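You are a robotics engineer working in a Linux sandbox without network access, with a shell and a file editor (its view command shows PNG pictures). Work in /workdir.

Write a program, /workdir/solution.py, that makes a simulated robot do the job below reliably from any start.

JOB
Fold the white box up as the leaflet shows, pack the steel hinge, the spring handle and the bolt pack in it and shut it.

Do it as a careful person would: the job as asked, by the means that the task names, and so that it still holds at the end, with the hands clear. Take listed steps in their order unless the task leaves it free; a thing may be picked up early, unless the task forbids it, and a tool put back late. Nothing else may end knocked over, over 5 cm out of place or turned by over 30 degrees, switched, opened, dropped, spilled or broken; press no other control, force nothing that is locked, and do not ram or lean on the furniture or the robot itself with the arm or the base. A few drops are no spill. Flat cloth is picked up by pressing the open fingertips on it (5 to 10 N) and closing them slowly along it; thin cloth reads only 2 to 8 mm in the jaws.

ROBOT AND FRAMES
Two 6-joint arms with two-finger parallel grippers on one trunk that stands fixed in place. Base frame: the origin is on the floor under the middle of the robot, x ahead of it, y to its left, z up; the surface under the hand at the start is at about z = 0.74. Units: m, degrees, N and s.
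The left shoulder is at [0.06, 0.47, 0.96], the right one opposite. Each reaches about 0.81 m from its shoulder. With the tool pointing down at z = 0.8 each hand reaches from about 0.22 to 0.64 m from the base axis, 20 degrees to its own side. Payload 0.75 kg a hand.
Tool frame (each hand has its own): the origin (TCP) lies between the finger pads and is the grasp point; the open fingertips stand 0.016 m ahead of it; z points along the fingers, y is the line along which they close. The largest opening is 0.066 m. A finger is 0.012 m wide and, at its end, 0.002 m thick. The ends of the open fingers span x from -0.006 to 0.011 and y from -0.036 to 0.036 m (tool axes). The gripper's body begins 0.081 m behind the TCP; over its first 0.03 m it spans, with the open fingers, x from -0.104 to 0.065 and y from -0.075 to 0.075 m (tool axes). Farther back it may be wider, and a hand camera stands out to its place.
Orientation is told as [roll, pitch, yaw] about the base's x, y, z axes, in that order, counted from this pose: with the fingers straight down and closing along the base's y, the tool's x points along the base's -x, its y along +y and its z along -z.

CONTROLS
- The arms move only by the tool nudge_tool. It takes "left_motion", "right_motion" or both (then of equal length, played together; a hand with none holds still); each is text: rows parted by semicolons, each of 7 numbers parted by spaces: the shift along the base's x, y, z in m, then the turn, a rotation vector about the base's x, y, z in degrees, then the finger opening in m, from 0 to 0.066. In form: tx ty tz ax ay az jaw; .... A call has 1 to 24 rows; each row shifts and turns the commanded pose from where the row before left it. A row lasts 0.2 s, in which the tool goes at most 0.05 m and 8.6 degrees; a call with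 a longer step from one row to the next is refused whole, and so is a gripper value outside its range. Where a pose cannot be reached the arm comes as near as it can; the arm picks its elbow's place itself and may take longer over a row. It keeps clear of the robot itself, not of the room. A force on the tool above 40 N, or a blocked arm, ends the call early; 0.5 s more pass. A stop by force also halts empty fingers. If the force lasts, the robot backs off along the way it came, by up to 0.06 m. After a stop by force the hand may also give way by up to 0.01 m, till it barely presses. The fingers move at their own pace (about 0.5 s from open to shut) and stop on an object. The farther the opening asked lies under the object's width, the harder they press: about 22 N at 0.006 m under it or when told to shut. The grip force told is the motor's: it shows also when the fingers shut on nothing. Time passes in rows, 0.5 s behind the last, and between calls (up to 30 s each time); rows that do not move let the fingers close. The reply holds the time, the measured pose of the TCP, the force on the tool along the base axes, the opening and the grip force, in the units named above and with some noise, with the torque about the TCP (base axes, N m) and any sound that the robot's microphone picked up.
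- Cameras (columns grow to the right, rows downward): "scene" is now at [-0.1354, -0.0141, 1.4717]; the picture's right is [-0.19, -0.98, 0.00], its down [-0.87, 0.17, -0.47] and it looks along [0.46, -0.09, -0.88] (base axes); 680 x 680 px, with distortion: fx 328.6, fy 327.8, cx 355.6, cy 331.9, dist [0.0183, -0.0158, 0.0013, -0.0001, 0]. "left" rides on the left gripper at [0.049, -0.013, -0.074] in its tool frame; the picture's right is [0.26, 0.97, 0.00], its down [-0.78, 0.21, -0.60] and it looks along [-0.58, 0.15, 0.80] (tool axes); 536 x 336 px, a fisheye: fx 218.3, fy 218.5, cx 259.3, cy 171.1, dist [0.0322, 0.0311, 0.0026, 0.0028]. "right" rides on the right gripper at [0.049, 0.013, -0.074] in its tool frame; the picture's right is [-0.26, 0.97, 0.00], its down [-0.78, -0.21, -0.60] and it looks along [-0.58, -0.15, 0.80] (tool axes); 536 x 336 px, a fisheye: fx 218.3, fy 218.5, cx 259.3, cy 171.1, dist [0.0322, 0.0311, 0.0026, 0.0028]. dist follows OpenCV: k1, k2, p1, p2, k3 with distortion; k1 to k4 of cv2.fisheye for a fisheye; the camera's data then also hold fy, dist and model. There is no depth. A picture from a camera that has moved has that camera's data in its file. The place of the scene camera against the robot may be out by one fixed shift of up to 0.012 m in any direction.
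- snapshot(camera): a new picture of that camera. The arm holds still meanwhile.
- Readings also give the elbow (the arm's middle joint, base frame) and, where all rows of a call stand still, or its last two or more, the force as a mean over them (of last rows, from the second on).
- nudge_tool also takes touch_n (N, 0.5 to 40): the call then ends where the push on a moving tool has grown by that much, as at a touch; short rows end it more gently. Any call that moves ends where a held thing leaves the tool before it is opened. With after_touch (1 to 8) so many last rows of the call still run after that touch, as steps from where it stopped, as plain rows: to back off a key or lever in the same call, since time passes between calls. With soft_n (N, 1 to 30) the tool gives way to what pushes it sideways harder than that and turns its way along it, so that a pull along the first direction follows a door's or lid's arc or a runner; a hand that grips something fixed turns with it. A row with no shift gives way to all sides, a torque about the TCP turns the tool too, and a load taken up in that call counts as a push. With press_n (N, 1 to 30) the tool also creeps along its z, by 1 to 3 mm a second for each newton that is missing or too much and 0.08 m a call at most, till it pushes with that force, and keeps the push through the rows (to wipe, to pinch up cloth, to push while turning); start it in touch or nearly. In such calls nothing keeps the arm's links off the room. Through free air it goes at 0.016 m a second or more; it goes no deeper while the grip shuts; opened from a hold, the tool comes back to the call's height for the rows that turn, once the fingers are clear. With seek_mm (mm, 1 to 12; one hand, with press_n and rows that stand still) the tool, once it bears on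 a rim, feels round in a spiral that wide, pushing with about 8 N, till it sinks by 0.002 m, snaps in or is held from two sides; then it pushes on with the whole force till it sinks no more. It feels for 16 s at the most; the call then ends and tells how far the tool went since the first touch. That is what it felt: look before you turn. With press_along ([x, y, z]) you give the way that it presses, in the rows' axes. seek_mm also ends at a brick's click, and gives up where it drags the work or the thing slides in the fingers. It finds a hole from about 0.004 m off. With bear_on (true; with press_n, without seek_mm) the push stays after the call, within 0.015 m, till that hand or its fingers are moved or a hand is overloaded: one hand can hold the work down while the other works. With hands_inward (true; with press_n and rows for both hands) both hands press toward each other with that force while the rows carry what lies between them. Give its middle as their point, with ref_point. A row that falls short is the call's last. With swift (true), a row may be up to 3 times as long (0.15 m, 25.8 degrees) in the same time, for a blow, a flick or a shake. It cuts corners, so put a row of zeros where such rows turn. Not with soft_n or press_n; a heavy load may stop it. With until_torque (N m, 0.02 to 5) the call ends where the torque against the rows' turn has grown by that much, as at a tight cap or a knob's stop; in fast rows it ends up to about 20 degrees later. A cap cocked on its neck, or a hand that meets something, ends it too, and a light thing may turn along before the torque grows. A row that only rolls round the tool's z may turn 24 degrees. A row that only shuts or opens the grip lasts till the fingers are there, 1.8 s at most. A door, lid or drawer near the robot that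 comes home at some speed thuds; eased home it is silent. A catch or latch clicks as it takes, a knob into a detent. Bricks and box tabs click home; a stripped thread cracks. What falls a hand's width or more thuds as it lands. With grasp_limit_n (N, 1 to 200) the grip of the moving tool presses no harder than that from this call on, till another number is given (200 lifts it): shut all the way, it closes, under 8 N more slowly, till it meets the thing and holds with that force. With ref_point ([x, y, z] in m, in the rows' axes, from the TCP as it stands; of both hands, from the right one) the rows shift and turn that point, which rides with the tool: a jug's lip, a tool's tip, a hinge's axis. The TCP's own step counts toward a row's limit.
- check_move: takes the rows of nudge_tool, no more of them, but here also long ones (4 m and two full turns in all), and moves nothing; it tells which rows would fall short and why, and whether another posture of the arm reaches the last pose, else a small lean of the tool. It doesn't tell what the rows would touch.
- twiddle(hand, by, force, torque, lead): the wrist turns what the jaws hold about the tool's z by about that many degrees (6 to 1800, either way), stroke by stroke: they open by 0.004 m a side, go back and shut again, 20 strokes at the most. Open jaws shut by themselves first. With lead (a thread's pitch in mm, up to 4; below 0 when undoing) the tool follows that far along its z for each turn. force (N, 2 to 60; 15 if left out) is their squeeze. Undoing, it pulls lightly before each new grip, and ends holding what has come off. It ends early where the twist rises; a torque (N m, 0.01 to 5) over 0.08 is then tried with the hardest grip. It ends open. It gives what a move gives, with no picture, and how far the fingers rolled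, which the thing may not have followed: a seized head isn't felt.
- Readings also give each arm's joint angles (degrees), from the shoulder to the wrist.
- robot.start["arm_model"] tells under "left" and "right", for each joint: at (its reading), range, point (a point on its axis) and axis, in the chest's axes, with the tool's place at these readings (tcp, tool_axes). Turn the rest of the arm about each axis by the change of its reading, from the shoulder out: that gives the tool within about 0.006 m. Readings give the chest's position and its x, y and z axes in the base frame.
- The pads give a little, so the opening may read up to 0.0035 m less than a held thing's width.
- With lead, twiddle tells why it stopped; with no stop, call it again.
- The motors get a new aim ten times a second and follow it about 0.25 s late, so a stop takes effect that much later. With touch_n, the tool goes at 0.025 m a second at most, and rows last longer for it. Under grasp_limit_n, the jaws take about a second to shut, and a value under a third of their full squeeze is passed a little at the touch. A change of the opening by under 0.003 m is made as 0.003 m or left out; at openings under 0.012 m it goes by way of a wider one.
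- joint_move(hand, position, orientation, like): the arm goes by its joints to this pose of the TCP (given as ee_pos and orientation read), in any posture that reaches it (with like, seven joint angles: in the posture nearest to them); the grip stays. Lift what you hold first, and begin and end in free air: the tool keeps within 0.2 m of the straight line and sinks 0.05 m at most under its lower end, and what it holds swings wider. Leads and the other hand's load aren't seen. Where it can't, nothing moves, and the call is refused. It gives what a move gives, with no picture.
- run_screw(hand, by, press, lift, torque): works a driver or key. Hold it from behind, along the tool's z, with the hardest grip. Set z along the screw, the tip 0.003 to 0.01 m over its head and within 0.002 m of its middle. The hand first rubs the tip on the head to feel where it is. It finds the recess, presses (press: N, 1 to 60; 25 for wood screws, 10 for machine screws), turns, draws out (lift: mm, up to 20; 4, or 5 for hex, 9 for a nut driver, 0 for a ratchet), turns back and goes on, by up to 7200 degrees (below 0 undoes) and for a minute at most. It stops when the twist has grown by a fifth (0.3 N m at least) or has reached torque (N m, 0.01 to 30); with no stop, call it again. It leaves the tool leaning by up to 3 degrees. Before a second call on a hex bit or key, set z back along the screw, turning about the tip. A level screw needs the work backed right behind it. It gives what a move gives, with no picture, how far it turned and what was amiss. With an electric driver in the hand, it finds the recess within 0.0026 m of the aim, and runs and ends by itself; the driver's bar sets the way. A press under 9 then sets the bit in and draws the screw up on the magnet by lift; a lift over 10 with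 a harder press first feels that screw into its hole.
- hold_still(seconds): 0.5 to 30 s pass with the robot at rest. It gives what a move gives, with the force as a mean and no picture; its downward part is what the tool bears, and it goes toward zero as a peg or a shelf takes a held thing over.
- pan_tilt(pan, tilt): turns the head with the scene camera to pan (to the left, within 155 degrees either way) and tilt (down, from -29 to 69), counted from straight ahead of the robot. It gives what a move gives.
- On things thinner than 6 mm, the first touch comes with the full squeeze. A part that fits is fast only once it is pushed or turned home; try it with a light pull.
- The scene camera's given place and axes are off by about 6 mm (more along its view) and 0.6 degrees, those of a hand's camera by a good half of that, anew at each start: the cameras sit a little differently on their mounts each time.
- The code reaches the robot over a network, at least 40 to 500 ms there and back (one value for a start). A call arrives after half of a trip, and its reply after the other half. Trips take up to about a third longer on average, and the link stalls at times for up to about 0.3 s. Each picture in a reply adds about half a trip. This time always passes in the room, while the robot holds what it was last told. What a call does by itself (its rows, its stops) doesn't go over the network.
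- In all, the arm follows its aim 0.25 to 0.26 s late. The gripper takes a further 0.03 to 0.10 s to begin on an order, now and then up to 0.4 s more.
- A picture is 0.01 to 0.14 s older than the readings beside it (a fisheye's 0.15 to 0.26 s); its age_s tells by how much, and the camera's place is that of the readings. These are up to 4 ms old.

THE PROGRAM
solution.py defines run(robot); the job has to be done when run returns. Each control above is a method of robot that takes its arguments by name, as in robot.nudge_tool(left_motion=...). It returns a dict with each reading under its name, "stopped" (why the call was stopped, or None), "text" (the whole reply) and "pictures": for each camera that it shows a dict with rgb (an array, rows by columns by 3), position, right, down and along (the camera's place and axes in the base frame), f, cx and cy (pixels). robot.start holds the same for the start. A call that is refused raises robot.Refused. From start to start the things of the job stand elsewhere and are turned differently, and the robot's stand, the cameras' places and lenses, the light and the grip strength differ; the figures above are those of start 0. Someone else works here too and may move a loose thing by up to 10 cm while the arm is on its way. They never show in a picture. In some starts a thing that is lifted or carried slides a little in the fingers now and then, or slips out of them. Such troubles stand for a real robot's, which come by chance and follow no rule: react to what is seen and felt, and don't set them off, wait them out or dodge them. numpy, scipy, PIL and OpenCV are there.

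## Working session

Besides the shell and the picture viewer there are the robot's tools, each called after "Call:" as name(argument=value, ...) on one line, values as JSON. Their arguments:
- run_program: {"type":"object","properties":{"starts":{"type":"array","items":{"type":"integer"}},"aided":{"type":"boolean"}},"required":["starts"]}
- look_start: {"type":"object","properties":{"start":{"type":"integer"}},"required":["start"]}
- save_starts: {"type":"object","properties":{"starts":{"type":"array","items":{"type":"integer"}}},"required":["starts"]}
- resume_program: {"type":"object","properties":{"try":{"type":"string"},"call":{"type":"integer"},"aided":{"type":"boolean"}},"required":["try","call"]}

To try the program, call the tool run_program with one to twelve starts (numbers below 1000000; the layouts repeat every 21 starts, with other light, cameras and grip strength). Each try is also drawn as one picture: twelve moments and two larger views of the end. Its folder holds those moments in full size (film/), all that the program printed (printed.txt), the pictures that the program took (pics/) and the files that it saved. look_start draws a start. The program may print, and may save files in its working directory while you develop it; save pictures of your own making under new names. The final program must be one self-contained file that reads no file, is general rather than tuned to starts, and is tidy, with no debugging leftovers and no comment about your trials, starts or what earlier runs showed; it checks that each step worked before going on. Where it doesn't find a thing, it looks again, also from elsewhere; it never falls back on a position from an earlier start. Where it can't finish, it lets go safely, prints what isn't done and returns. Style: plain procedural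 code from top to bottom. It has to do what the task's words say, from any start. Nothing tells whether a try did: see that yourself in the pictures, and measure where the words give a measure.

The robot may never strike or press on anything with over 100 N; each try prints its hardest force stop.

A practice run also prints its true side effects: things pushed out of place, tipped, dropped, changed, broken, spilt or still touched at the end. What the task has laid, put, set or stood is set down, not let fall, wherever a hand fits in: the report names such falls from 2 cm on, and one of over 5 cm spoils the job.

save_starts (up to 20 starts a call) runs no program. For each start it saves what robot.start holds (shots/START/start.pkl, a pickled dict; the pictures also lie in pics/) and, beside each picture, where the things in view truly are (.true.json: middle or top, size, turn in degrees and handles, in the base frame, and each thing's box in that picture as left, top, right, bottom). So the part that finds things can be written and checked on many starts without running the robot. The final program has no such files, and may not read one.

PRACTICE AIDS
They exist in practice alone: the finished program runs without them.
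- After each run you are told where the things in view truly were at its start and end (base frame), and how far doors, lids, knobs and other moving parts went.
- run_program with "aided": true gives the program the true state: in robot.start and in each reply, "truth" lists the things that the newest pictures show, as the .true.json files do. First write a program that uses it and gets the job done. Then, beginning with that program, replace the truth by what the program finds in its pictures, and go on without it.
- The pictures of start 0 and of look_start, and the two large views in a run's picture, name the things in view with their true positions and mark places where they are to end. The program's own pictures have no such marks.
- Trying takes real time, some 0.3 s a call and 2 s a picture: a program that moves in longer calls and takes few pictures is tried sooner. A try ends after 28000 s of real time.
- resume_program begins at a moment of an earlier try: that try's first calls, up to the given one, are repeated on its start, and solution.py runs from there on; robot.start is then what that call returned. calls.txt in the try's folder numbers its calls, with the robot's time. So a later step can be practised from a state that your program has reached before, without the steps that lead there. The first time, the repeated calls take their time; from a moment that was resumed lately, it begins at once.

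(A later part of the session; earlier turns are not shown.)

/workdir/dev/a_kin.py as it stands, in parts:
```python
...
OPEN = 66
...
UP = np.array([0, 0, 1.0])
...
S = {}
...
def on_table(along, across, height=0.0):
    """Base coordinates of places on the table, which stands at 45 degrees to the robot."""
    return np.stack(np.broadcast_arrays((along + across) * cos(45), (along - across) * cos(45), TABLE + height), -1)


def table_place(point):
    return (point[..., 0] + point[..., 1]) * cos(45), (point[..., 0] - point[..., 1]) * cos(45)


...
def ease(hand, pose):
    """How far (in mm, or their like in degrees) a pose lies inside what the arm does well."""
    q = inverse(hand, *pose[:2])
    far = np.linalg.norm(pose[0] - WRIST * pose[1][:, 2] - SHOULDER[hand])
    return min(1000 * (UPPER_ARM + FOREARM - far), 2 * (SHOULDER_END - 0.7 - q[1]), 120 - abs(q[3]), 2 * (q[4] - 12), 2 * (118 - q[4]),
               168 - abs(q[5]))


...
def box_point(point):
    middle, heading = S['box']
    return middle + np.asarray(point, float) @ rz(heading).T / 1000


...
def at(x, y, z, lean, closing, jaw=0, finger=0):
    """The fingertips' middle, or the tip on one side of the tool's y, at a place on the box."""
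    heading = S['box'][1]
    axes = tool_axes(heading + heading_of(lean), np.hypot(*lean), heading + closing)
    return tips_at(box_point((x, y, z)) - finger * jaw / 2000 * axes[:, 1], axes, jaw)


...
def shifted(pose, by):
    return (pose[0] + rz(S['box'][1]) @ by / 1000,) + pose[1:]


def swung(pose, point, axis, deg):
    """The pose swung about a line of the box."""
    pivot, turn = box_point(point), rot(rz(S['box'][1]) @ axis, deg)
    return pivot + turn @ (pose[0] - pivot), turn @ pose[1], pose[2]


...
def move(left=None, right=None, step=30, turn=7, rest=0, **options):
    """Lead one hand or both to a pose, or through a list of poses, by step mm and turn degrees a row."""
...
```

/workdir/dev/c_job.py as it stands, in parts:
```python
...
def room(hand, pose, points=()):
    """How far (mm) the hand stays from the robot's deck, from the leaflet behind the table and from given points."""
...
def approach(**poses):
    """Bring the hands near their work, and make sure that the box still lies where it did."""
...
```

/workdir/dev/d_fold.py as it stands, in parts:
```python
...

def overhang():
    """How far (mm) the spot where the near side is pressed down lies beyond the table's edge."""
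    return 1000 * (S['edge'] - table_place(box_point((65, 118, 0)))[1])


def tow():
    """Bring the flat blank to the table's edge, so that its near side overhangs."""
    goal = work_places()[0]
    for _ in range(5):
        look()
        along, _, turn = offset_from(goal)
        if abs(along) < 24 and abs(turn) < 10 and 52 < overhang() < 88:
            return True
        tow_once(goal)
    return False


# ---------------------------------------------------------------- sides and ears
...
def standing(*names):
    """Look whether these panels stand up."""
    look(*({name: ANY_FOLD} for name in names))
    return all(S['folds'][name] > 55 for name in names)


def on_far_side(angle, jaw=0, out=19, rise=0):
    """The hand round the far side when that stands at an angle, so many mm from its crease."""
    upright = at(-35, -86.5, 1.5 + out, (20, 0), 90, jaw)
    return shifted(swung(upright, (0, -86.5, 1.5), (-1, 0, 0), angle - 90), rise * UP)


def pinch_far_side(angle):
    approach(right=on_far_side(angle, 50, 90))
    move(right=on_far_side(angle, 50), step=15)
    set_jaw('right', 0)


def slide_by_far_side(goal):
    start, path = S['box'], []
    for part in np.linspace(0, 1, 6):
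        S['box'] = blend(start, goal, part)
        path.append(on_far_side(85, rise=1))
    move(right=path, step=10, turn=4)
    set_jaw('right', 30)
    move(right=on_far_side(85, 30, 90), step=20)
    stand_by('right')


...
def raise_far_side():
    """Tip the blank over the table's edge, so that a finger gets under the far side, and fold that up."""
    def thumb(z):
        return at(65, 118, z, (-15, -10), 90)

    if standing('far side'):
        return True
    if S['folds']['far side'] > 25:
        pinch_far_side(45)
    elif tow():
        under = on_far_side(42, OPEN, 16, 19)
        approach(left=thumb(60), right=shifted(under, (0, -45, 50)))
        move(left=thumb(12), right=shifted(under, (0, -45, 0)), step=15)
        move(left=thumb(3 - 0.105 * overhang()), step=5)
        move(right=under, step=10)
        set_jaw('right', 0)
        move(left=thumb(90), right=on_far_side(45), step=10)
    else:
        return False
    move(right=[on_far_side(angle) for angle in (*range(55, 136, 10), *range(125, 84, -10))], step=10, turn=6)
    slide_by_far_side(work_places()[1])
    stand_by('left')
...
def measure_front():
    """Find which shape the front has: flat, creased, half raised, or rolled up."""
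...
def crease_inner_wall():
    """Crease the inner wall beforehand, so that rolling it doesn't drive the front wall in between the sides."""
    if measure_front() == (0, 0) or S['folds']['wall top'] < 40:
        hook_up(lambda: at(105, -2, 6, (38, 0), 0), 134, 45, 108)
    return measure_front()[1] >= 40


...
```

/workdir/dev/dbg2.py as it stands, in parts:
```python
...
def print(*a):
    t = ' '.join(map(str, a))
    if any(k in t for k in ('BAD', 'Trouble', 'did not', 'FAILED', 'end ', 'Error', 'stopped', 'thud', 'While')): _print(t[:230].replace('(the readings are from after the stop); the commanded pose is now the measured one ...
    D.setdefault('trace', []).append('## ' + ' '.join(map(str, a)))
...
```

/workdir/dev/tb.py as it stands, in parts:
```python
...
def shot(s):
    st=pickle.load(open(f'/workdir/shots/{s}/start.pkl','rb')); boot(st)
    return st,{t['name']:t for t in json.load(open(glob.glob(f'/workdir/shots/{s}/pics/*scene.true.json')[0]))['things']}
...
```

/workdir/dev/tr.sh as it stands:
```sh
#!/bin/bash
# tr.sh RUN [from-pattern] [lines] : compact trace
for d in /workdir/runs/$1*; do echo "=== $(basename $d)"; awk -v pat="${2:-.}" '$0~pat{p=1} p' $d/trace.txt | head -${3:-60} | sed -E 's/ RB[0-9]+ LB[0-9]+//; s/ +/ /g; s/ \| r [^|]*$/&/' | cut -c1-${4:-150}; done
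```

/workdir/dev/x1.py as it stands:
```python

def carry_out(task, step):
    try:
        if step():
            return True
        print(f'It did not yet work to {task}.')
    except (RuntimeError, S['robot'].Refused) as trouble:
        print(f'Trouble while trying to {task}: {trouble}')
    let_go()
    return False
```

```bash
cd /workdir/dev; ls ../runs | tail -22; ./tr.sh 060 'raise_far_side' 24 190
```

```text
050_start5
051_start5
052_start5
053_start15
053_start5
053_start9
054_start5
055_start5
056_start5
057_start5
058_start5
059_start5
060_start15
060_start16
060_start19
060_start9
061_start16
062_start9
063_start16
064_start16
065_start16
066_start16
=== 060_start15
## == raise_far_side 119
## 120 look s -0,0,0 LS~4 | s252 n245 a48 
## 121 look s -0,-1,-0 | s252 n245 a48 
122 s252 n245 a48 | l 65,113,64 e -0,-4,4 F 1,4,2 j0 | r -38,-143,79 e -3,1,-3 F -5,2,2 j66
124 s252 n245 a48 | l 64,115,14 e -1,-3,2 F 0,-1,2 j0 | r -37,-144,28 e -1,-0,-3 F -6,1,3 j66
125 s252 n245 a48 TILT4 | l 64,115,-2 e -1,-3,2 F -0,2,3 j0
126 s252 n245 a48 TILT5 | r -36,-101,27 e -1,-2,-4 F 6,-3,-4 j66
127 s250 n232 a49 TILT5 RS-2 LS34 | r -36,-98,29 e -1,0,-2 F 4,-1,-0 j2
128 s250 n233 a49 LS37 | l 65,114,94 e 0,-4,4 F -1,-0,-6 j0 | r -36,-100,18 e -1,-0,3 F -3,-3,15 j3
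130 s258 n241 a48 LS85 | r -29,-86,31 e 5,2,10 F 5,0,7 j2
131 s308 n252 a49 LS84 | r -30,-80,31 e 5,8,10 F -10,3,14 j2
132 s308 n252 a49 LS65 | r -35,-90,20 e 0,-2,-2 F -2,-0,1 j30
133 s308 n252 a49 LS65 | r -38,-94,86 e -2,-0,-5 F 1,0,-4 j30
134 s308 n252 a49 LS65 | r -385,-204,243 e -0,0,3 F 3,-2,1 j66
135 s308 n252 a49 LS65 | l 135,263,226 e -1,-1,6 F 1,-5,-0 j66
## 136 look s -0,-0,-0 LS~64 | s308 n252 a49 LS65
## == raise_near_side 136
## 137 look s 0,-0,-0 RS~0 LS~64 | s308 n252 a49 LS65
138 s308 n252 a49 LS65 | r -38,-93,86 e -3,1,-5 F -7,1,1 j50
140 s308 n252 a49 LS65 | r -37,-89,17 e -2,-1,-4 F 1,-0,2 j50
141 s308 n249 a49 LS84 | r -37,-84,17 e -2,4,-3 F 2,1,6 j2
142 s305 n262 a48 LS84 | r -37,-86,17 e -2,2,-5 F 8,-0,-3 j2
143 s305 n264 a48 LS67 | r -37,-86,17 e -2,2,-4 F 2,-0,-1 j30
144 s305 n262 a48 LS65 | r -38,-95,85 e -2,-1,-6 F 3,-0,-4 j30
=== 060_start16
## == raise_far_side 126
## 127 look s -0,-0,-0 LS~4 | s257 n246 a46 
## 128 look s -0,-1,-0 | s257 n246 a46 
129 s257 n246 a46 | l 66,113,64 e 1,-4,4 F 2,4,0 j0 | r -37,-145,77 e -2,-1,-4 F -6,3,2 j66
131 s257 n246 a46 | l 64,115,14 e -1,-3,2 F 0,-0,2 j0 | r -36,-144,27 e -1,-1,-4 F -5,2,3 j66
132 s257 n246 a46 TILT4 | l 64,116,-2 e -1,-2,2 F 1,3,3 j0
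133 s257 n240 a46 TILT4 | r -36,-100,27 e -1,-1,-4 F 8,-3,-5 j66
134 s256 n228 a48 TILT4 LS34 | r -35,-98,30 e 0,1,-1 F 6,-1,-2 j2
135 s256 n229 a48 LS37 | l 64,114,94 e -1,-4,4 F -0,-0,-3 j0 | r -35,-99,20 e 0,0,4 F -5,-1,12 j3
137 s263 n243 a47 LS85 | r -29,-89,35 e 6,-1,14 F 3,0,7 j2
138 s314 n250 a48 LS83 | r -29,-78,34 e 5,10,12 F -11,2,17 j2
139 s314 n250 a48 LS66 | r -34,-88,21 e 1,0,-1 F -1,-0,2 j30
140 s314 n250 a48 LS66 | r -37,-95,86 e -2,-0,-5 F 1,-0,-4 j30
141 s314 n250 a48 LS66 | r -385,-207,241 e -0,-0,1 F 3,-2,1 j66
142 s314 n250 a48 LS66 | l 136,260,227 e 1,-2,6 F 0,-4,1 j66
## 143 look s -0,-1,-0 LS~64 | s314 n250 a48 LS66
## == raise_near_side 143
## 144 look s -0,-1,-0 RS~0 LS~64 | s314 n250 a48 LS66
145 s314 n250 a48 LS66 | r -37,-93,87 e -2,1,-4 F -8,1,2 j50
147 s314 n250 a48 LS66 | r -36,-89,18 e -1,-1,-2 F 2,-1,2 j50
148 s315 n246 a48 LS84 | r -36,-85,18 e -1,3,-3 F -1,1,6 j2
149 s312 n261 a48 LS85 | r -36,-86,18 e -1,2,-4 F 9,-1,-3 j2
150 s312 n261 a48 LS66 | r -36,-88,18 e -1,0,-4 F 8,-1,-4 j30
151 s311 n259 a47 LS66 | r -36,-95,85 e -1,-1,-6 F 1,0,-5 j30
=== 060_start19
## == raise_far_side 259
## 260 look s 0,0,-0 LS~0 | s271 n257 a61 
## 261 look s 0,0,-0 | s271 n257 a61 
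262 s271 n257 a61 | l 65,114,62 e 0,-3,2 F 1,4,2 j0 | r -35,-145,76 e -0,-1,-5 F -8,5,2 j66
264 s271 n257 a61 | l 65,115,15 e 0,-3,3 F 1,-1,3 j0 | r -35,-144,27 e -0,-0,-4 F -7,6,3 j66
265 s271 n257 a61 TILT1 | l 65,116,-1 e -0,-2,3 F 2,3,4 j0
266 s269 n245 a60 TILT2 | r -38,-103,26 e -3,-4,-5 F 7,-8,-3 j66
267 s264 n223 a60 TILT6 LS9 | r -36,-99,26 e -1,-1,-5 F 8,-5,0 j4
268 s260 n222 a61 LS8 | l 64,114,95 e -1,-4,5 F -1,-0,-4 j0 | r -38,-100,7 e -3,0,-8 F 3,-3,2 j5
## !! 269 ['stopped in row 7 (right hand): the held thing left the tool; the commanded pose is now the measured one']
270 s255 n208 a61 | r -31,-90,27 e 4,-2,6 F -7,2,2 j0
270 s255 n208 a61 | r -31,-90,27 e 4,-2,6 F -7,2,2 j0
271 s255 n208 a61 | r -29,-89,30 e 6,-1,8 F -7,2,1 j0
272 s255 n208 a61 | r -30,-90,29 e 5,-2,7 F -1,-0,-0 j30
273 s255 n208 a61 | r -29,-94,97 e 6,0,6 F 1,0,-5 j30
274 s255 n208 a61 | r -381,-205,254 e 4,1,13 F 3,-2,0 j66
275 s255 n208 a61 | l 136,263,219 e -0,2,-1 F 0,-5,-0 j66
## 276 look s 0,1,1 LS~0 | s255 n208 a61 
## It did not yet work to raise_far_side.
278 s255 n208 a61 | l 226,157,224 e -1,-1,4 F 0,3,-2 j66
280 s255 n208 a61 | r -385,-179,238 e 1,1,-2 F -0,1,3 j66
## 282 look s 0,1,1 | s255 n208 a61 
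283 s255 n208 a61 | r 72,-48,43 e -3,2,-4 F -7,0,2 j30
285 s255 n208 a61 | r 74,-49,9 e -1,1,-3 F -7,0,3 j30
=== 060_start9
## == raise_far_side 139
## 140 look s -0,-0,-0 LS~0 | s269 n262 a52 
## 141 look s -0,0,-0 | s269 n262 a52 
142 s269 n262 a52 | l 64,113,63 e -1,-5,3 F 1,4,1 j0 | r -37,-143,77 e -2,-0,-4 F -7,4,2 j66
144 s269 n262 a52 | l 64,114,14 e -1,-3,2 F -0,-1,2 j0 | r -37,-143,27 e -2,0,-4 F -7,3,3 j66
145 s269 n262 a52 TILT3 | l 64,116,-1 e -1,-2,1 F 1,4,3 j0
146 s267 n257 a51 TILT3 RS-2 | r -37,-105,27 e -2,-6,-4 F 6,-6,-2 j66
147 s264 n233 a51 TILT5 LS14 | r -36,-99,27 e -1,-0,-4 F 8,-4,1 j6
148 s264 n234 a51 LS18 | l 64,115,95 e -1,-3,5 F -1,-1,-4 j0 | r -36,-101,12 e -1,-1,-3 F 4,-3,7 j7
## !! 149 ['stopped in row 14 (right hand): the held thing left the tool; the commanded pose is now the measured one']
150 s260 n212 a52 LS11 | r -32,-88,26 e 3,1,6 F -6,1,2 j0
150 s260 n212 a52 LS11 | r -32,-88,26 e 3,1,6 F -6,1,2 j0
151 s260 n212 a52 LS11 | r -33,-88,26 e 2,-0,4 F -8,-0,1 j0
152 s260 n212 a52 LS11 | r -35,-88,25 e 0,0,4 F -3,-0,-0 j30
153 s260 n212 a52 LS11 | r -32,-94,94 e 3,1,2 F -1,1,-4 j30
154 s260 n212 a52 LS11 | r -381,-200,252 e 3,-0,11 F 4,-2,1 j66
155 s260 n212 a52 LS11 | l 137,271,219 e 1,3,-1 F 1,-4,-1 j66
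## 156 look s 0,0,-0 LS~12 | s260 n212 a52 LS11
## It did not yet work to raise_far_side.
158 s260 n212 a52 LS11 | l 198,198,224 e 0,-2,4 F -0,4,-1 j66
160 s260 n212 a52 LS11 | r -353,-230,240 e -0,1,-0 F 1,0,3 j66
## 162 look s 0,0,-0 | s260 n212 a52 LS11
163 s260 n212 a52 LS11 | r 72,-48,41 e -3,2,-6 F -9,-0,2 j30
165 s261 n211 a52 LS11 | r 74,-48,9 e -1,2,-3 F -10,-1,4 j30
```

```bash
cd /workdir/dev; ls ../shots | tr '\n' ' '; cat lay.py; python3 lay.py; grep -h -A22 '== tow' ../runs/060*/trace.txt | grep -E 'look|== ' | head -40
```

```text
0 1 10 11 12 13 14 15 16 17 18 19 2 3 4 5 6 7 8 9 import json,glob,numpy as np
for s in range(20):
    t=json.load(open(glob.glob(f'/workdir/shots/{s}/pics/*scene.true.json')[0])) if glob.glob(f'/workdir/shots/{s}/pics/*scene.true.json') else None
    t=t if isinstance(t,list) else t.get('things',t)
    d={x['name']:x for x in t}
    b=d['white box'];c=np.array(b['centre'][:2]);a=np.radians(b['yaw']-90)
    R=np.array([[np.cos(a),np.sin(a)],[-np.sin(a),np.cos(a)]])
    o='%2d c %.2f %.2f a %3.0f dL %.2f dR %.2f |'%(s,*c,np.degrees(a),np.hypot(*(c-[.06,.47])),np.hypot(*(c-[.06,-.47])))
    for k in ['steel hinge','spring handle','bolt pack','leaflet']:
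        if k in d:
            p=np.array(d[k]['centre'][:2]);o+=' %.2f,%5.2f y%4.0f (%4.0f,%4.0f)|'%(*p,d[k]['yaw'],*(R@(p-c)*1000))
        else: o+=' none |'
    print(o)
 0 c 0.38 -0.18 a  39 dL 0.73 dR 0.43 | 0.47, 0.04 y-128 ( 203, 116)| 0.57, 0.01 y-145 ( 268,  25)| 0.63,-0.09 y-159 ( 253, -83)| 0.54,-0.49 y-141 ( -73,-341)|
 1 c 0.39 -0.22 a  42 dL 0.77 dR 0.42 | 0.42, 0.06 y-133 ( 206, 193)| 0.55,-0.00 y-154 ( 266,  54)| 0.64,-0.12 y -98 ( 245, -94)| none |
 2 c 0.26 -0.17 a  47 dL 0.67 dR 0.36 | 0.46, 0.07 y-119 ( 310,  21)| 0.53, 0.03 y-145 ( 333, -54)| 0.52,-0.08 y-112 ( 245,-128)| 0.51,-0.52 y-139 ( -81,-419)|
 3 c 0.34 -0.29 a  44 dL 0.81 dR 0.33 | 0.48, 0.04 y-159 ( 328, 144)| 0.52,-0.04 y-131 ( 303,  56)| 0.64,-0.12 y-121 ( 335, -87)| 0.58,-0.45 y-141 (  67,-282)|
 4 c 0.33 -0.27 a  20 dL 0.79 dR 0.34 | 0.51, 0.08 y-147 ( 283, 272)| 0.38, 0.02 y-164 ( 144, 252)| 0.50,-0.06 y-135 ( 234, 143)| 0.48,-0.54 y-131 (  49,-300)|
 5 c 0.40 -0.15 a  46 dL 0.70 dR 0.47 | 0.55, 0.13 y-122 ( 302,  82)| 0.58, 0.01 y-151 ( 244, -23)| 0.63,-0.17 y-111 ( 142,-186)| 0.50,-0.49 y-136 (-177,-318)|
 6 c 0.35 -0.12 a  37 dL 0.66 dR 0.45 | 0.46, 0.10 y-140 ( 216, 118)| 0.56, 0.05 y-167 ( 266,  20)| 0.60,-0.18 y-115 ( 161,-189)| none |
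 7 c 0.35 -0.20 a  61 dL 0.73 dR 0.40 | 0.47, 0.04 y-139 ( 271,  15)| 0.56, 0.02 y-135 ( 290, -71)| 0.61,-0.07 y-155 ( 236,-158)| none |
 8 c 0.34 -0.28 a  13 dL 0.80 dR 0.34 | 0.52, 0.08 y-129 ( 254, 303)| 0.56,-0.02 y-148 ( 269, 199)| 0.61,-0.11 y-102 ( 300,  97)| 0.61,-0.40 y-128 ( 241,-181)|
 9 c 0.31 -0.26 a  12 dL 0.78 dR 0.33 | 0.38, 0.02 y-171 ( 124, 260)| 0.53, 0.02 y-106 ( 269, 236)| 0.59,-0.18 y-148 ( 288,  19)| 0.51,-0.55 y-132 ( 135,-318)|
10 c 0.35 -0.21 a  55 dL 0.74 dR 0.39 | 0.36, 0.01 y-115 ( 185, 119)| 0.48, 0.04 y-123 ( 281,  38)| 0.59,-0.06 y-158 ( 259,-103)| 0.64,-0.42 y-134 (  -9,-357)|
11 c 0.40 -0.24 a  37 dL 0.79 dR 0.41 | 0.48, 0.03 y-133 ( 228, 173)| 0.57, 0.02 y-152 ( 292, 105)| 0.63,-0.07 y-112 ( 286,   1)| 0.61,-0.45 y-142 (  41,-288)|
12 c 0.30 -0.25 a  36 dL 0.76 dR 0.32 | 0.48, 0.04 y-138 ( 318, 118)| 0.56, 0.01 y-126 ( 371,  55)| 0.59,-0.10 y-150 ( 330, -53)| 0.55,-0.49 y-137 (  66,-347)|
13 c 0.31 -0.18 a  56 dL 0.70 dR 0.38 | 0.47, 0.10 y-127 ( 325,  20)| 0.54,-0.04 y-137 ( 246,-116)| 0.58,-0.18 y-117 ( 155,-226)| 0.60,-0.41 y-136 ( -25,-378)|
14 c 0.32 -0.22 a  28 dL 0.74 dR 0.36 | 0.47, 0.09 y-160 ( 282, 201)| 0.52, 0.01 y-154 ( 290, 107)| 0.60,-0.17 y-167 ( 268, -89)| 0.53,-0.53 y-138 (  37,-371)|
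15 c 0.36 -0.19 a  81 dL 0.73 dR 0.41 | 0.48, 0.03 y-109 ( 236, -75)| 0.55,-0.00 y-130 ( 213,-155)| 0.62,-0.16 y-126 (  72,-248)| 0.51,-0.55 y-130 (-329,-200)|
16 c 0.36 -0.17 a  61 dL 0.71 dR 0.42 | 0.52, 0.12 y-107 ( 331,   6)| 0.59, 0.06 y-119 ( 318, -87)| 0.60,-0.20 y-149 (  93,-221)| none |
17 c 0.40 -0.26 a  18 dL 0.80 dR 0.40 | 0.46, 0.04 y-127 ( 150, 269)| 0.56, 0.00 y-116 ( 234, 202)| 0.62,-0.11 y-130 ( 260,  69)| 0.60,-0.47 y-141 ( 128,-261)|
18 c 0.36 -0.15 a  45 dL 0.69 dR 0.44 | 0.44, 0.08 y-148 ( 222, 107)| 0.59, 0.11 y-171 ( 344,  26)| 0.65,-0.12 y-166 ( 220,-182)| none |
19 c 0.41 -0.23 a  34 dL 0.78 dR 0.43 | 0.40, 0.06 y-146 ( 152, 241)| 0.50,-0.02 y-120 ( 195, 123)| 0.59,-0.04 y -92 ( 252,  58)| none |
## == tow 63
##  76 look s 0,0,0  | s252 n245 a48 
## == second_survey 76
## == tow 69
##  83 look s 0,0,0  | s257 n246 a46 
## == second_survey 83
## == tow 86
## 100 look s 0,0,0  | s256 n314 a61 
## 112 look s 0,0,0  | s264 n266 a68 
## == tow 69
##  84 look s 0,0,0  | s244 n282 a48 
##  96 look s 0,0,0  | s269 n262 a52 
## == second_survey 96
```

```bash
cd /workdir/dev; cat t12.py; cat lg.py; cat t18.py; cat tb.py
```

```text
exec(open('tb.py').read())
for s in range(20):
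    st,T=shot(s); S['box']=tbox(T); S['end']=0.65
    for n in PARTS: S['parts'][n]=(np.array([*T[n]['centre'][:2],TABLE]),T[n]['yaw'])
    o='%2d '%s; sw=swept_by_work(); tree=cKDTree(sw[:,:2]); t=time.time()
    v=interpret(st['pictures']['scene'],'scene'); v['clear']|=True; v['wood']|=True
    def fp(n,sw,e=32): return free_places(n,v,np.concatenate([sw]+[part_corners(k,p) for k,p in S['parts'].items() if k!=n]),e)
    for it in range(4):
        way=[n for n in PARTS if clearance(n,*S['parts'][n],tree)<12]
        if not way: break
        n,h,tu,le,g,least=max([(n,*plan_carry(n,fp(n,sw))) for n in way],key=lambda p:min(p[-1],5)); S['parts'][n]=g
        o+=' %s %s%d,%d>%d m%.0f'%(n.split()[1][:3],h[0],tu,*le,least)
    S['box']=(on_table(0.285,0.262),74); S['folds'].update({'near side':89,'far side':89,'near front ear':90,'far front ear':90,'near back ear':85,'far back ear':85,'front wall':90,'wall top':82,'inner wall':98,'back wall':23,'lid':10,'near wing':60,'far wing':60,'flap':54})
    for it in range(9):
        packed=[n for n in PARTS if in_tray(n)]
        if len(packed)==3: break
        plans=[(n,*plan_carry(n,dict.fromkeys(HANDS,free_slots(n,packed)))) for n in PARTS if n not in packed]
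        n,h,tu,le,g,least=max(plans,key=lambda p:min(p[-1],1)); k=''
        S['parts'][n]=g; x,y,_=in_box_axes(g[0]); o+=' | %s %s%d,%d>%d y%.0f m%.0f'%(n.split()[1][:3],h[0],tu,*le,y,least)
    print(o,'t%.0f'%(time.time()-t))
exec(open('/workdir/dev/tb.py').read())
def load(run):
    return pickle.load(open(sorted(glob.glob('/workdir/runs/%s*'%run))[0]+'/log.pkl','rb'))
def enter(e):
    S.clear(); S.update(pickle.loads(e['S'])); S['reply']=e['rep']; v=interpret(e['pic'],e['snap'])
    tf={n:0.0 for n in PANELS}; tf.update({TN[k]:t['now'] for k,t in e['T'].items() if k in TN})
    b=tbox(e['T']); base=S.get('base',np.zeros(3))
    return v,(b[0]+on_table(*base[:2]/1000)-on_table(0,0),b[1]+base[2]),tf
def crop(view,at,z=4,size=(150,110)):
    c=project(view,at)-np.array(size)/2
    return cv2.warpAffine(view['rgb'][:,:,::-1].copy(),np.array([[z,0,-z*c[0]],[0,z,-z*c[1]]]),(size[0]*z,size[1]*z),flags=cv2.INTER_CUBIC)
exec(open('lg.py').read())
L=load(sys.argv[1]); ims=[]
for e in L:
    if e['n']<int(sys.argv[2]): continue
    v,b,tf=enter(e); print(e['n'],e['snap'],end='; ')
    ims.append(crop(v,b[0]+0.04*UP,4,(110,80)) if e['snap']=='scene' else cv2.resize(v['rgb'][:,37:499,::-1],(440,320)))
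sheet(ims[:12],3)
import pickle,glob,json,time,sys
exec(open('/workdir/dev/a_kin.py').read()+open('/workdir/dev/b_see.py').read()+open('/workdir/dev/c_job.py').read()+open('/workdir/dev/d_fold.py').read())
np.set_printoptions(precision=2,suppress=True,linewidth=200)
TN={'right side':'near side','left side':'far side','right front ear':'near front ear','left front ear':'far front ear','right back ear':'near back ear','left back ear':'far back ear','front wall':'front wall','wall top':'wall top','inner wall':'inner wall','back wall':'back wall','lid':'lid','left lid wing':'far wing','right lid wing':'near wing','lid flap':'flap'}
def given(p):
    u,_,v=np.linalg.svd([p['right'],p['down'],p['along']]); return u@v,np.array(p['position'],float)
def boot(st):
    S.clear(); S.update(reply=st,errors={'left':np.zeros(16),'right':np.zeros(16),'scene':np.zeros(6)},wood={},parts={},edge=0.191,end=0.62,folds={n:0.0 for n in PANELS},mount={'scene':given(st['pictures']['scene'])})
    for h in HANDS:
        p,R=reading(h); a,e=given(st['pictures'][h]); S['mount'][h]=(a@R,R.T@(e-p))
def shot(s):
    st=pickle.load(open(f'/workdir/shots/{s}/start.pkl','rb')); boot(st)
    return st,{t['name']:t for t in json.load(open(glob.glob(f'/workdir/shots/{s}/pics/*scene.true.json')[0]))['things']}
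def tbox(T): t=T['white box']; return np.array([*t['centre'][:2],TABLE]),wrap(t['yaw']-90)
def overlay(view,box,folds,z=3,size=(180,150),at=None):
    fr=panel_frames(level_frame(box) if np.ndim(box[1])==0 else box,folds); pa,fl,px,no,ba=visible_edges(view,fr,range(15))
    c=project(view,at if at is not None else box[0]+[0,-0.04,0.03])-np.array(size)/2
    im=cv2.warpAffine(view['rgb'][:,:,::-1].copy(),np.array([[z,0,-z*c[0]],[0,z,-z*c[1]]]),(size[0]*z,size[1]*z),flags=cv2.INTER_CUBIC)
    for p,b in zip(px,ba): cv2.circle(im,tuple(np.round((p-c)*z).astype(int).tolist()),1,(255,0,0) if b else (0,0,255),-1)
    return im
def sheet(ims,cols):
    while len(ims)%cols: ims.append(ims[0]*0)
    cv2.imwrite('/workdir/dev/m.png',np.vstack([np.hstack(ims[i:i+cols]) for i in range(0,len(ims),cols)]))
```

```bash
cd /workdir/dev; ./tr.sh 060_start19 '== tow' 32 150; ./tr.sh 060_start9 '== tow' 26 150; ./tr.sh 060_start15 '== tow' 14 150; ./tr.sh 060_start16 '== tow' 14 150
```

```text
=== 060_start19
## == tow 86
 88 s127 n462 a30 | r 79,-50,39 e 2,0,-4 F -5,-1,2 j30
 90 s127 n462 a30 | r 76,-49,5 e -1,1,-3 F 0,1,2 j30
 91 s127 n462 a30 | r 77,-49,4 e 0,1,-4 F -3,-0,8 j30
 92 s140 n467 a31 | r 101,-50,4 e 1,0,-4 F -7,-0,5 j30
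 94 s258 n316 a60 | r 94,-52,9 e 3,-9,-3 F -4,-1,3 j30
 95 s257 n315 a61 | r 92,-46,8 e 4,-12,-4 F 9,-1,2 j29
 96 s260 n313 a61 | r 97,-43,8 e 5,-1,-4 F -10,-1,12 j29
 97 s256 n314 a61 | r 78,-45,36 e -3,-2,-21 F 10,0,-3 j30
 99 s256 n314 a61 | r -350,-202,240 e -3,3,-0 F 3,-2,1 j66
## 100 look s 0,0,0 | s256 n314 a61 
101 s256 n314 a61 | r 75,-47,41 e -1,3,-5 F -7,2,2 j30
103 s257 n314 a61 | r 75,-47,8 e -0,3,-3 F -8,2,7 j30
104 s257 n314 a61 | r 76,-47,8 e 0,3,-3 F -8,2,5 j30
105 s275 n313 a62 | r 100,-53,8 e 1,-3,-3 F -11,2,5 j30
106 s271 n284 a65 | r 98,-65,8 e 7,-22,-4 F 8,-4,6 j29
107 s266 n267 a67 | r 93,-44,8 e 9,-23,-3 F 5,-4,8 j29
108 s267 n264 a68 | r 95,-40,8 e 4,2,-3 F -6,1,5 j29
109 s264 n266 a68 | r 81,-43,42 e -0,0,-15 F 10,1,-4 j30
111 s264 n266 a68 | r -349,-200,242 e -2,4,2 F 3,-0,0 j66
## 112 look s 0,0,0 | s264 n266 a68 
113 s264 n266 a68 | r 71,-47,41 e -4,3,-6 F -7,2,2 j30
115 s265 n265 a68 | r 73,-49,9 e -2,1,-3 F -8,3,4 j30
116 s267 n265 a68 | r 74,-49,9 e -1,1,-3 F -6,2,5 j30
117 s288 n261 a68 | r 97,-53,9 e -3,-3,-3 F -11,3,5 j30
118 s276 n263 a67 | r 99,-51,8 e 7,3,-4 F 11,1,6 j29
119 s270 n264 a67 | r 92,-52,9 e 7,6,-3 F 11,1,6 j29
120 s274 n264 a67 | r 96,-52,8 e 5,2,-4 F -12,-0,15 j29
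121 s268 n265 a67 | r 77,-54,29 e -4,1,-27 F 10,-0,-4 j30
123 s268 n265 a67 | r -347,-205,242 e -0,-0,2 F 3,-1,-0 j66
## 124 look s 0,0,0 | s268 n265 a67 
125 s268 n265 a67 | r 75,-45,40 e 0,4,-7 F -8,2,2 j30
=== 060_start9
## == tow 69
 71 s35 n407 a12 | r 76,-51,42 e -1,-1,-1 F -4,-2,3 j30
 73 s35 n407 a12 | r 76,-49,7 e -1,1,-1 F 3,1,2 j30
 74 s35 n407 a12 | r 76,-49,6 e -1,1,-3 F -2,-0,11 j30
 75 s45 n412 a12 | r 99,-48,6 e -2,2,-2 F -7,-1,5 j30
 78 s245 n285 a47 | r 90,-49,8 e -1,-6,-3 F -9,-2,5 j30
 79 s246 n283 a48 | r 91,-47,8 e -0,-10,-3 F -5,-3,5 j30
 80 s246 n283 a48 | r 91,-46,8 e 0,-4,-3 F 10,-1,2 j30
 81 s244 n282 a48 | r 77,-44,44 e -4,-1,-13 F 11,0,-4 j30
 83 s244 n282 a48 | r -346,-198,243 e 0,1,3 F 4,-2,1 j66
## 84 look s 0,0,0 | s244 n282 a48 
 85 s244 n282 a48 | r 73,-49,41 e -2,1,-4 F -8,0,2 j30
 87 s244 n282 a48 | r 74,-50,7 e -2,0,-3 F -1,0,4 j30
 88 s245 n283 a48 | r 74,-50,7 e -2,0,-3 F -5,-0,7 j30
 89 s261 n282 a48 | r 99,-49,7 e -1,1,-3 F -10,1,5 j30
 90 s272 n265 a52 | r 93,-46,9 e 2,-9,-3 F -3,-1,5 j30
 91 s272 n263 a52 | r 93,-44,9 e 3,-16,-3 F 11,-1,2 j30
 92 s274 n261 a53 | r 95,-42,9 e 4,-5,-3 F -12,-2,12 j30
 93 s269 n262 a52 | r 78,-38,35 e -3,-1,-22 F 11,1,-4 j30
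 95 s269 n262 a52 | r -345,-197,243 e 1,1,3 F 4,-2,1 j66
## 96 look s 0,0,0 | s269 n262 a52 
## == second_survey 96
 98 s269 n262 a52 | l 48,67,123 e -2,-2,3 F 2,5,0 j66
101 s269 n262 a52 | l 59,19,122 e -1,-1,2 F 2,8,1 j66
104 s269 n262 a52 | l 64,43,122 e -1,-2,2 F -2,-8,-1 j66
107 s269 n262 a52 | l 203,62,122 e 1,-1,2 F -0,-1,2 j66
=== 060_start15
## == tow 63
 65 s124 n392 a81 | r 75,-49,41 e -1,1,-2 F -5,4,2 j30
 67 s124 n392 a81 | r 74,-49,5 e -2,1,-3 F -2,0,4 j30
 68 s125 n392 a81 | r 75,-49,5 e -2,1,-3 F -2,1,8 j30
 69 s136 n388 a81 | r 96,-53,5 e -4,-3,-3 F -6,5,5 j30
 70 s259 n247 a48 | r 91,-52,7 e 0,-7,-5 F -9,-1,6 j30
 71 s259 n246 a48 | r 92,-50,7 e 1,-11,-5 F -4,-2,6 j30
 72 s260 n245 a48 | r 92,-49,7 e 1,-4,-5 F 1,-1,5 j30
 73 s252 n245 a48 | r 77,-47,42 e -4,-2,-15 F 11,-0,-4 j30
 75 s252 n245 a48 | r -346,-201,243 e 1,2,3 F 3,-2,1 j66
## 76 look s 0,0,0 | s252 n245 a48 
## == second_survey 76
 78 s252 n245 a48 | l 44,65,124 e -3,-3,4 F 1,5,1 j66
 81 s252 n245 a48 | l 60,19,122 e -0,-1,2 F 2,7,0 j66
=== 060_start16
## == tow 69
 71 s134 n381 a61 | r 74,-48,39 e -3,2,-4 F -6,2,2 j30
 73 s134 n381 a61 | r 76,-48,5 e -0,2,-3 F -0,-0,4 j30
 74 s134 n381 a61 | r 76,-48,5 e -0,2,-3 F -0,-0,8 j30
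 75 s146 n380 a62 | r 99,-52,5 e -2,-2,-3 F -8,3,5 j30
 77 s267 n250 a47 | r 94,-48,8 e 3,-6,-4 F -11,-1,9 j30
 78 s266 n249 a47 | r 92,-47,8 e 3,-10,-4 F 11,-1,2 j29
 79 s267 n247 a47 | r 94,-46,7 e 3,-3,-4 F -12,0,12 j30
 80 s257 n246 a46 | r 78,-41,35 e -3,2,-21 F 11,1,-4 j30
 82 s257 n246 a46 | r -348,-202,243 e -1,3,3 F 3,-2,2 j66
## 83 look s 0,0,0 | s257 n246 a46 
## == second_survey 83
 85 s257 n246 a46 | l 47,64,120 e 2,-4,0 F 2,4,2 j66
 88 s257 n246 a46 | l 60,18,122 e -0,-2,2 F 0,8,-0 j66
```

```bash
cd /workdir/dev; python3 - <<'EOF'
import re
s=open('d_fold.py').read()
s=s.replace('''def overhang():
    """How far (mm) the spot where the near side is pressed down lies beyond the table's edge."""
    return 1000 * (S['edge'] - table_place(box_point((65, 118, 0)))[1])
''','''def overhang(x=65, y=118):
    """How far (mm) a spot, as a rule that where the near side is pressed down, lies beyond the table's edge."""
    return 1000 * (S['edge'] - table_place(box_point((x, y, 0)))[1])
''')
s=s.replace('''def on_far_side(angle, jaw=0, out=19, rise=0):
    """The hand round the far side when that stands at an angle, so many mm from its crease."""
    upright = at(-35, -86.5, 1.5 + out, (20, 0), 90, jaw)
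    return shifted(swung(upright, (0, -86.5, 1.5), (-1, 0, 0), angle - 90), rise * UP)
''','''def on_far_side(angle, jaw=0, out=19, finger=0):
    """The hand round the far side when that stands at an angle, so many mm from its crease."""
    upright = at(-35, -86.5, 1.5 + out, (20, 0), 90, jaw, finger)
    return swung(upright, (0, -86.5, 1.5), (-1, 0, 0), angle - 90)
''')
s=s.replace("path.append(on_far_side(85, rise=1))","path.append(shifted(on_far_side(85), UP))")
old=s[s.index("    def thumb(z):"):s.index("    else:\n        return False\n    move(right=[on_far_side(angle) for angle in (*range(55")]
new='''    def thumb(z):
        return at(65, 118 + min(z, 0) / 6, z, (-15, -10), 90)

    def under(jaw, out=19):
        return shifted(on_far_side(42, jaw, out, -1), (0, -12, 3))

    if standing('far side'):
        return True
    if S['folds']['far side'] > 25:
        pinch_far_side(45)
    elif tow():
        approach(left=thumb(60), right=under(OPEN, 85))
        move(left=thumb(12), step=15)
        move(left=thumb(1 + 57 * overhang() / overhang(-35, -139.5)), step=5)
        move(right=under(OPEN), step=10)
        move(left=[thumb(0), thumb(12)], step=6)
        move(left=thumb(90), step=20)
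        move(right=[under(jaw) for jaw in (54, 42, 30, 18, 0)], step=5, rest=3)
'''
s=s.replace(old,new)
open('d_fold.py','w').write(s)
EOF
cat > t21.py <<'EOF'
exec(open('tb.py').read())
st,T=shot(0)
for s,n in ((0.26,0.248),(0.285,0.275),(0.235,0.235),(0.235,0.275),(0.285,0.235)):
  for a in (35,43,51,60,68,76):
    S['box']=(on_table(s,n),a); o='s%.3f n%.3f a%d oh%.0f '%(s,n,a,overhang())
    for lean in (20,30,40):
        def ofs(angle,jaw=0,out=19,f=0): return swung(at(-35,-86.5,1.5+out,(lean,0),90,jaw,f),(0,-86.5,1.5),(-1,0,0),angle-90)
        P=[shifted(ofs(42,66,85,-1),(0,-12,3)),shifted(ofs(42,0,19,-1),(0,-12,3)),ofs(85),ofs(135)]
        o+=' | '+' '.join('%4.0f'%ease('right',p) for p in P)+' r%3.0f'%min(room('right',p) for p in P)
    print(o,'L %.0f'%ease('left',at(65,115,-20,(-15,-10),90)), '%.0f'%room('left',at(65,115,-20,(-15,-10),90)))
EOF
python3 t21.py
```

```text
s0.260 n0.248 a35 oh48  |   50   40   24   32 r 25 |   33   19   -6   39 r 20 |   10   -4  -15   41 r  6 L 46 34
s0.260 n0.248 a43 oh59  |   58   45   28   37 r 25 |   44   34   -6   43 r 20 |   26   13  -57   31 r 10 L 35 34
s0.260 n0.248 a51 oh67  |   48   34   34   41 r 25 |   53   41    3   40 r 20 |   38   28   -8   19 r 12 L 24 34
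s0.260 n0.248 a60 oh74  |   30   20   44   45 r 25 |   41   29   17   29 r 20 |   48   34    6    4 r 12 L 14 34
s0.260 n0.248 a68 oh77  |    5    1   52   42 r 25 |   24   15   30   17 r 20 |   34   23   19  -11 r 12 L 6 17
s0.260 n0.248 a76 oh78  |  -26  -30   45   33 r 26 |   -6   -5   44    4 r 20 |   16    8   34  -27 r 12 L 1 -3
s0.285 n0.275 a35 oh21  |   54   46   30   28 r 25 |   38   27   -2   36 r 20 |   17    4  -17   39 r 12 L 56 34
s0.285 n0.275 a43 oh32  |   51   37   35   33 r 25 |   48   40    2   40 r 20 |   31   20  -34   29 r 12 L 44 34
s0.285 n0.275 a51 oh40  |   36   24   43   38 r 25 |   47   33   12   39 r 20 |   42   34   -5   17 r 12 L 33 34
s0.285 n0.275 a60 oh47  |   12    5   50   41 r 25 |   28   18   26   28 r 20 |   38   25   11    2 r 12 L 22 34
s0.285 n0.275 a68 oh50  |  -19  -30   43   42 r 26 |    4   -0   40   17 r 20 |   21   12   26  -14 r 12 L 14 34
s0.285 n0.275 a76 oh51  |  -58  -41   35   35 r 29 |  -27  -32   42    3 r 21 |  -10   -9   42  -31 r 12 L 8 33
s0.235 n0.235 a35 oh61  |   47   35   18   37 r 25 |   29   14   -9   43 r 13 |    6   -8  -17   42 r -6 L 41 34
s0.235 n0.235 a43 oh72  |   55   47   21   42 r 25 |   41   29  -12   47 r 18 |   22    8  -50   32 r  2 L 30 34
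s0.235 n0.235 a51 oh80  |   57   42   27   46 r 25 |   50   42   -4   40 r 20 |   34   23  -28   20 r  5 L 19 34
s0.235 n0.235 a60 oh87  |   41   29   36   48 r 25 |   50   37   10   28 r 20 |   45   37    5    5 r 12 L 9 13
s0.235 n0.235 a68 oh90  |   23   15   46   40 r 25 |   36   25   23   16 r 20 |   44   31   16  -10 r 12 L 2 -10
s0.235 n0.235 a76 oh91  |  -10   -5   54   31 r 25 |   17   10   37    3 r 20 |   29   19   30  -26 r 12 L -1 -22
s0.235 n0.275 a35 oh21  |   51   42   17   42 r 25 |   35   22  -14   47 r 20 |   14    0  -35   36 r  6 L 51 34
s0.235 n0.275 a43 oh32  |   59   48   22   46 r 25 |   46   36  -11   43 r 20 |   28   16  -49   25 r 10 L 39 34
s0.235 n0.275 a51 oh40  |   52   39   29   50 r 25 |   54   44    1   33 r 20 |   39   30  -11   12 r 12 L 29 34
s0.235 n0.275 a60 oh47  |   36   25   39   43 r 25 |   46   33   15   21 r 20 |   49   37   11   -4 r 12 L 19 34
s0.235 n0.275 a68 oh50  |   16   10   50   34 r 25 |   30   20   29    8 r 20 |   39   27   23  -19 r 12 L 13 19
s0.235 n0.275 a76 oh51  |  -17  -16   53   24 r 25 |    8    4   43   -7 r 20 |   23   14   36  -35 r 12 L 10 -2
s0.285 n0.235 a35 oh61  |   50   41   31   23 r 25 |   33   20    1   31 r 20 |   10   -4   -4   36 r  9 L 46 34
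s0.285 n0.235 a43 oh72  |   56   40   35   29 r 25 |   44   35    1   36 r 20 |   26   13  -41   35 r 12 L 35 34
s0.285 n0.235 a51 oh80  |   41   28   41   33 r 25 |   51   36    8   40 r 20 |   38   28  -11   24 r 12 L 24 34
s0.285 n0.235 a60 oh87  |   20   11   50   38 r 25 |   34   22   21   34 r 20 |   43   29    4   10 r 12 L 13 34
s0.285 n0.235 a68 oh90  |  -17  -15   44   40 r 25 |   13    6   35   24 r 20 |   27   16   19   -5 r 12 L 4 26
s0.285 n0.235 a76 oh91  |  -46  -31   36   40 r 29 |  -19  -32   43   12 r 20 |    4   -2   35  -21 r 12 L -2 5
```

```bash
cd /workdir/dev; python3 - <<'EOF'
s=open('d_fold.py').read()
s=s.replace("def on_far_side(angle, jaw=0, out=19, finger=0):","def on_far_side(angle, jaw=0, out=19, finger=0, lean=20):")
s=s.replace("1.5 + out, (20, 0), 90, jaw, finger)","1.5 + out, (lean, 0), 90, jaw, finger)")
s=s.replace("on_far_side(42, jaw, out, -1), (0, -12, 3))","on_far_side(42, jaw, out, -1, max(20, S['box'][1] - 36)), (0, -12, 3))")
s=s.replace("abs(along) < 24 and abs(turn) < 10 and 52 < overhang() < 88","abs(along) < 24 and -13 < turn < 18 and 48 < overhang() < 84")
s=s.replace('''    if measure_front() == (0, 0) or S['folds']['wall top'] < 40:''','''    if measure_front()[1] < 40:''')
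open('d_fold.py','w').write(s)
EOF
./mk2.py -r 060_start9,060_start19,060_start15 raise_far_side -t raise_far_side -x x1.py
```

```text
try 060_start9 call 139 219.5
try 060_start19 call 259 414.7
try 060_start15 call 119 179.5
```

Call:
resume_program(try="060_start9", call=139, aided=true)

```text
start 9: the program ran to its end; ended at 254 s after 18 calls; force stops 0; side effects: none; picture: runs/067_start9/film.png
truly, at the start (base frame, m): white box middle [0.313, -0.263, 0.741], turned 102.0 degrees; steel hinge middle [0.38, 0.017, 0.749], turned -171.0 degrees; white box inside top [0.311, -0.264, 0.743], turned 102.0 degrees; spring handle middle [0.527, 0.024, 0.752], turned -106.0 degrees; bolt pack middle [0.591, -0.184, 0.75], turned -148.0 degrees; white box right side middle [0.289, -0.153, 0.741], turned to -0.0 degrees (shut 90.0, open 0.0); white box right front ear middle [0.395, -0.131, 0.741], turned to -0.0 degrees (shut 90.0, open 0.0); white box right back ear middle [0.184, -0.175, 0.741], turned to 0.0 degrees (shut 90.0, open 0.0); white box left side middle [0.336, -0.374, 0.741], turned to -0.0 degrees (shut 90.0, open 0.0); white box front wall middle [0.419, -0.241, 0.741], turned to -0.0 degrees (shut 90.0, open 0.0); white box back wall middle [0.207, -0.286, 0.741], turned to -0.0 degrees (shut 90.0, open 0.0); white box wall top middle [0.448, -0.235, 0.741], turned to -0.0 degrees (shut 90.0, open 0.0); white box left back ear middle [0.23, -0.396, 0.741], turned to 0.0 degrees (shut 90.0, open 0.0); white box left front ear middle [0.441, -0.352, 0.741], turned to -0.0 degrees (shut 90.0, open 0.0); white box inner wall middle [0.477, -0.229, 0.741], turned to -0.0 degrees (shut 90.0, open 0.0); leaflet middle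 [0.511, -0.546, 0.873], turned -132.0 degrees
truly, at the end (base frame, m): white box middle [0.403, 0.04, 0.741], turned 140.0 degrees; steel hinge middle [0.592, 0.219, 0.749], turned 155.0 degrees; white box inside top [0.402, 0.039, 0.743], turned 140.0 degrees; spring handle middle [0.643, -0.087, 0.752], turned -147.0 degrees; bolt pack middle [0.591, -0.184, 0.75], turned -148.0 degrees; white box right front ear middle [0.386, 0.195, 0.741], turned to 0.0 degrees (shut 90.0, open 0.0); leaflet middle [0.511, -0.546, 0.873], turned -132.0 degrees; white box right side middle [0.317, 0.113, 0.741], turned to -1.3 degrees (shut 90.0, open 0.0); white box left lid wing middle [0.344, -0.19, 0.742], turned to 0.0 degrees (shut 90.0, open 0.0); white box lid flap middle [0.204, -0.197, 0.742], turned to -0.1 degrees (shut 90.0, open 0.0); white box wall top middle [0.492, 0.146, 0.742], turned to 0.1 degrees (shut 90.0, open 0.0); white box inner wall middle [0.511, 0.169, 0.742], turned to 0.0 degrees (shut 90.0, open 0.0); white box front wall middle [0.473, 0.123, 0.742], turned to 0.0 degrees (shut 90.0, open 0.0); white box lid middle [0.268, -0.122, 0.742], turned to -0.0 degrees (shut 90.0, open 0.0); white box right back ear middle [0.248, 0.03, 0.741], turned to 0.1 degrees (shut 90.0, open 0.0); white box left back ear middle [0.409, -0.105, 0.766], turned to -0.0 degrees (shut 90.0, open 0.0)
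truly, parts that move: white box right side turns from 90 (shut) to 0 (open) degrees: -0 at the start, -1.6 to -0 on the way, -1.3 at the end; white box right front ear turns from 90 (shut) to 0 (open) degrees: -0 at the start, -0 to -0 on the way, 0 at the end; white box right back ear turns from 90 (shut) to 0 (open) degrees: 0 at the start, 0 to 0.1 on the way, 0.1 at the end; white box left side turns from 90 (shut) to 0 (open) degrees: -0 at the start, -0 to 109.6 on the way, 65.3 at the end; white box front wall turns from 90 (shut) to 0 (open) degrees: -0 at the start, -0 to -0 on the way, 0 at the end; white box back wall turns from 90 (shut) to 0 (open) degrees: -0 at the start, -0 to 0.1 on the way, 0 at the end; white box wall top turns from 90 (shut) to 0 (open) degrees: -0 at the start, -0 to 0.1 on the way, 0.1 at the end; white box left back ear turns from 90 (shut) to 0 (open) degrees: 0 at the start, 0 to 0 on the way, -0 at the end
end 157 s313 n257 a50 LS65
```

Call:
resume_program(try="060_start19", call=259, aided=true)

```text
start 19: the program ran to its end; ended at 449 s after 18 calls; force stops 0; side effects: none; picture: runs/068_start19/film.png
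truly, at the start (base frame, m): white box middle [0.409, -0.227, 0.741], turned 124.0 degrees; steel hinge middle [0.4, 0.058, 0.749], turned -146.0 degrees; white box inside top [0.407, -0.228, 0.743], turned 124.0 degrees; spring handle middle [0.502, -0.016, 0.752], turned -120.0 degrees; bolt pack middle [0.586, -0.038, 0.75], turned -92.0 degrees; white box right front ear middle [0.436, -0.074, 0.741], turned to -0.0 degrees (shut 90.0, open 0.0); white box right side middle [0.346, -0.133, 0.741], turned to -0.0 degrees (shut 90.0, open 0.0); white box back wall middle [0.318, -0.287, 0.741], turned to -0.0 degrees (shut 90.0, open 0.0); white box right back ear middle [0.256, -0.193, 0.741], turned to 0.0 degrees (shut 90.0, open 0.0); white box left back ear middle [0.381, -0.381, 0.741], turned to 0.0 degrees (shut 90.0, open 0.0); white box lid middle [0.232, -0.344, 0.741], turned to 0.0 degrees (shut 90.0, open 0.0); white box left side middle [0.471, -0.322, 0.741], turned to -0.0 degrees (shut 90.0, open 0.0); white box right lid wing middle [0.173, -0.261, 0.741], turned to 0.0 degrees (shut 90.0, open 0.0); white box front wall middle [0.499, -0.168, 0.741], turned to -0.0 degrees (shut 90.0, open 0.0); white box wall top middle [0.524, -0.151, 0.741], turned to -0.0 degrees (shut 90.0, open 0.0); white box inner wall middle [0.548, -0.135, 0.741], turned to -0.0 degrees (shut 90.0, open 0.0)
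truly, at the end (base frame, m): white box middle [0.401, 0.038, 0.742], turned 141.0 degrees; steel hinge middle [0.586, 0.233, 0.749], turned 156.0 degrees; white box inside top [0.4, 0.037, 0.743], turned 141.0 degrees; spring handle middle [0.655, 0.16, 0.752], turned -29.0 degrees; bolt pack middle [0.682, -0.145, 0.75], turned -148.0 degrees; white box right front ear middle [0.381, 0.193, 0.741], turned to 0.0 degrees (shut 90.0, open 0.0); leaflet middle [0.483, -0.544, 0.873], turned -144.0 degrees; white box right side middle [0.313, 0.11, 0.741], turned to -1.0 degrees (shut 90.0, open 0.0); white box left lid wing middle [0.345, -0.193, 0.742], turned to 0.1 degrees (shut 90.0, open 0.0); white box lid flap middle [0.205, -0.202, 0.742], turned to 0.0 degrees (shut 90.0, open 0.0); white box wall top middle [0.488, 0.145, 0.742], turned to 0.0 degrees (shut 90.0, open 0.0); white box inner wall middle [0.507, 0.168, 0.742], turned to -0.0 degrees (shut 90.0, open 0.0); white box front wall middle [0.469, 0.122, 0.742], turned to 0.0 degrees (shut 90.0, open 0.0); white box lid middle [0.268, -0.126, 0.741], turned to 0.0 degrees (shut 90.0, open 0.0); white box right back ear middle [0.245, 0.026, 0.741], turned to 0.3 degrees (shut 90.0, open 0.0); white box left back ear middle [0.409, -0.107, 0.766], turned to -0.1 degrees (shut 90.0, open 0.0)
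truly, parts that move: white box right front ear turns from 90 (shut) to 0 (open) degrees: -0 at the start, -0 to 0.1 on the way, 0 at the end; white box right side turns from 90 (shut) to 0 (open) degrees: -0 at the start, -1 to 0.3 on the way, -1 at the end; white box back wall turns from 90 (shut) to 0 (open) degrees: -0 at the start, -0.1 to 0.2 on the way, -0 at the end; white box right back ear turns from 90 (shut) to 0 (open) degrees: 0 at the start, -0.6 to 0.3 on the way, 0.3 at the end; white box left back ear turns from 90 (shut) to 0 (open) degrees: 0 at the start, -0.1 to 0 on the way, -0.1 at the end; white box lid turns from 90 (shut) to 0 (open) degrees: 0 at the start, -0.1 to 0.1 on the way, 0 at the end; white box left side turns from 90 (shut) to 0 (open) degrees: -0 at the start, -0 to 110.3 on the way, 65.8 at the end; white box right lid wing turns from 90 (shut) to 0 (open) degrees: 0 at the start, 0 to 0.2 on the way, 0.2 at the end
end 277 s310 n257 a51 LS66
```

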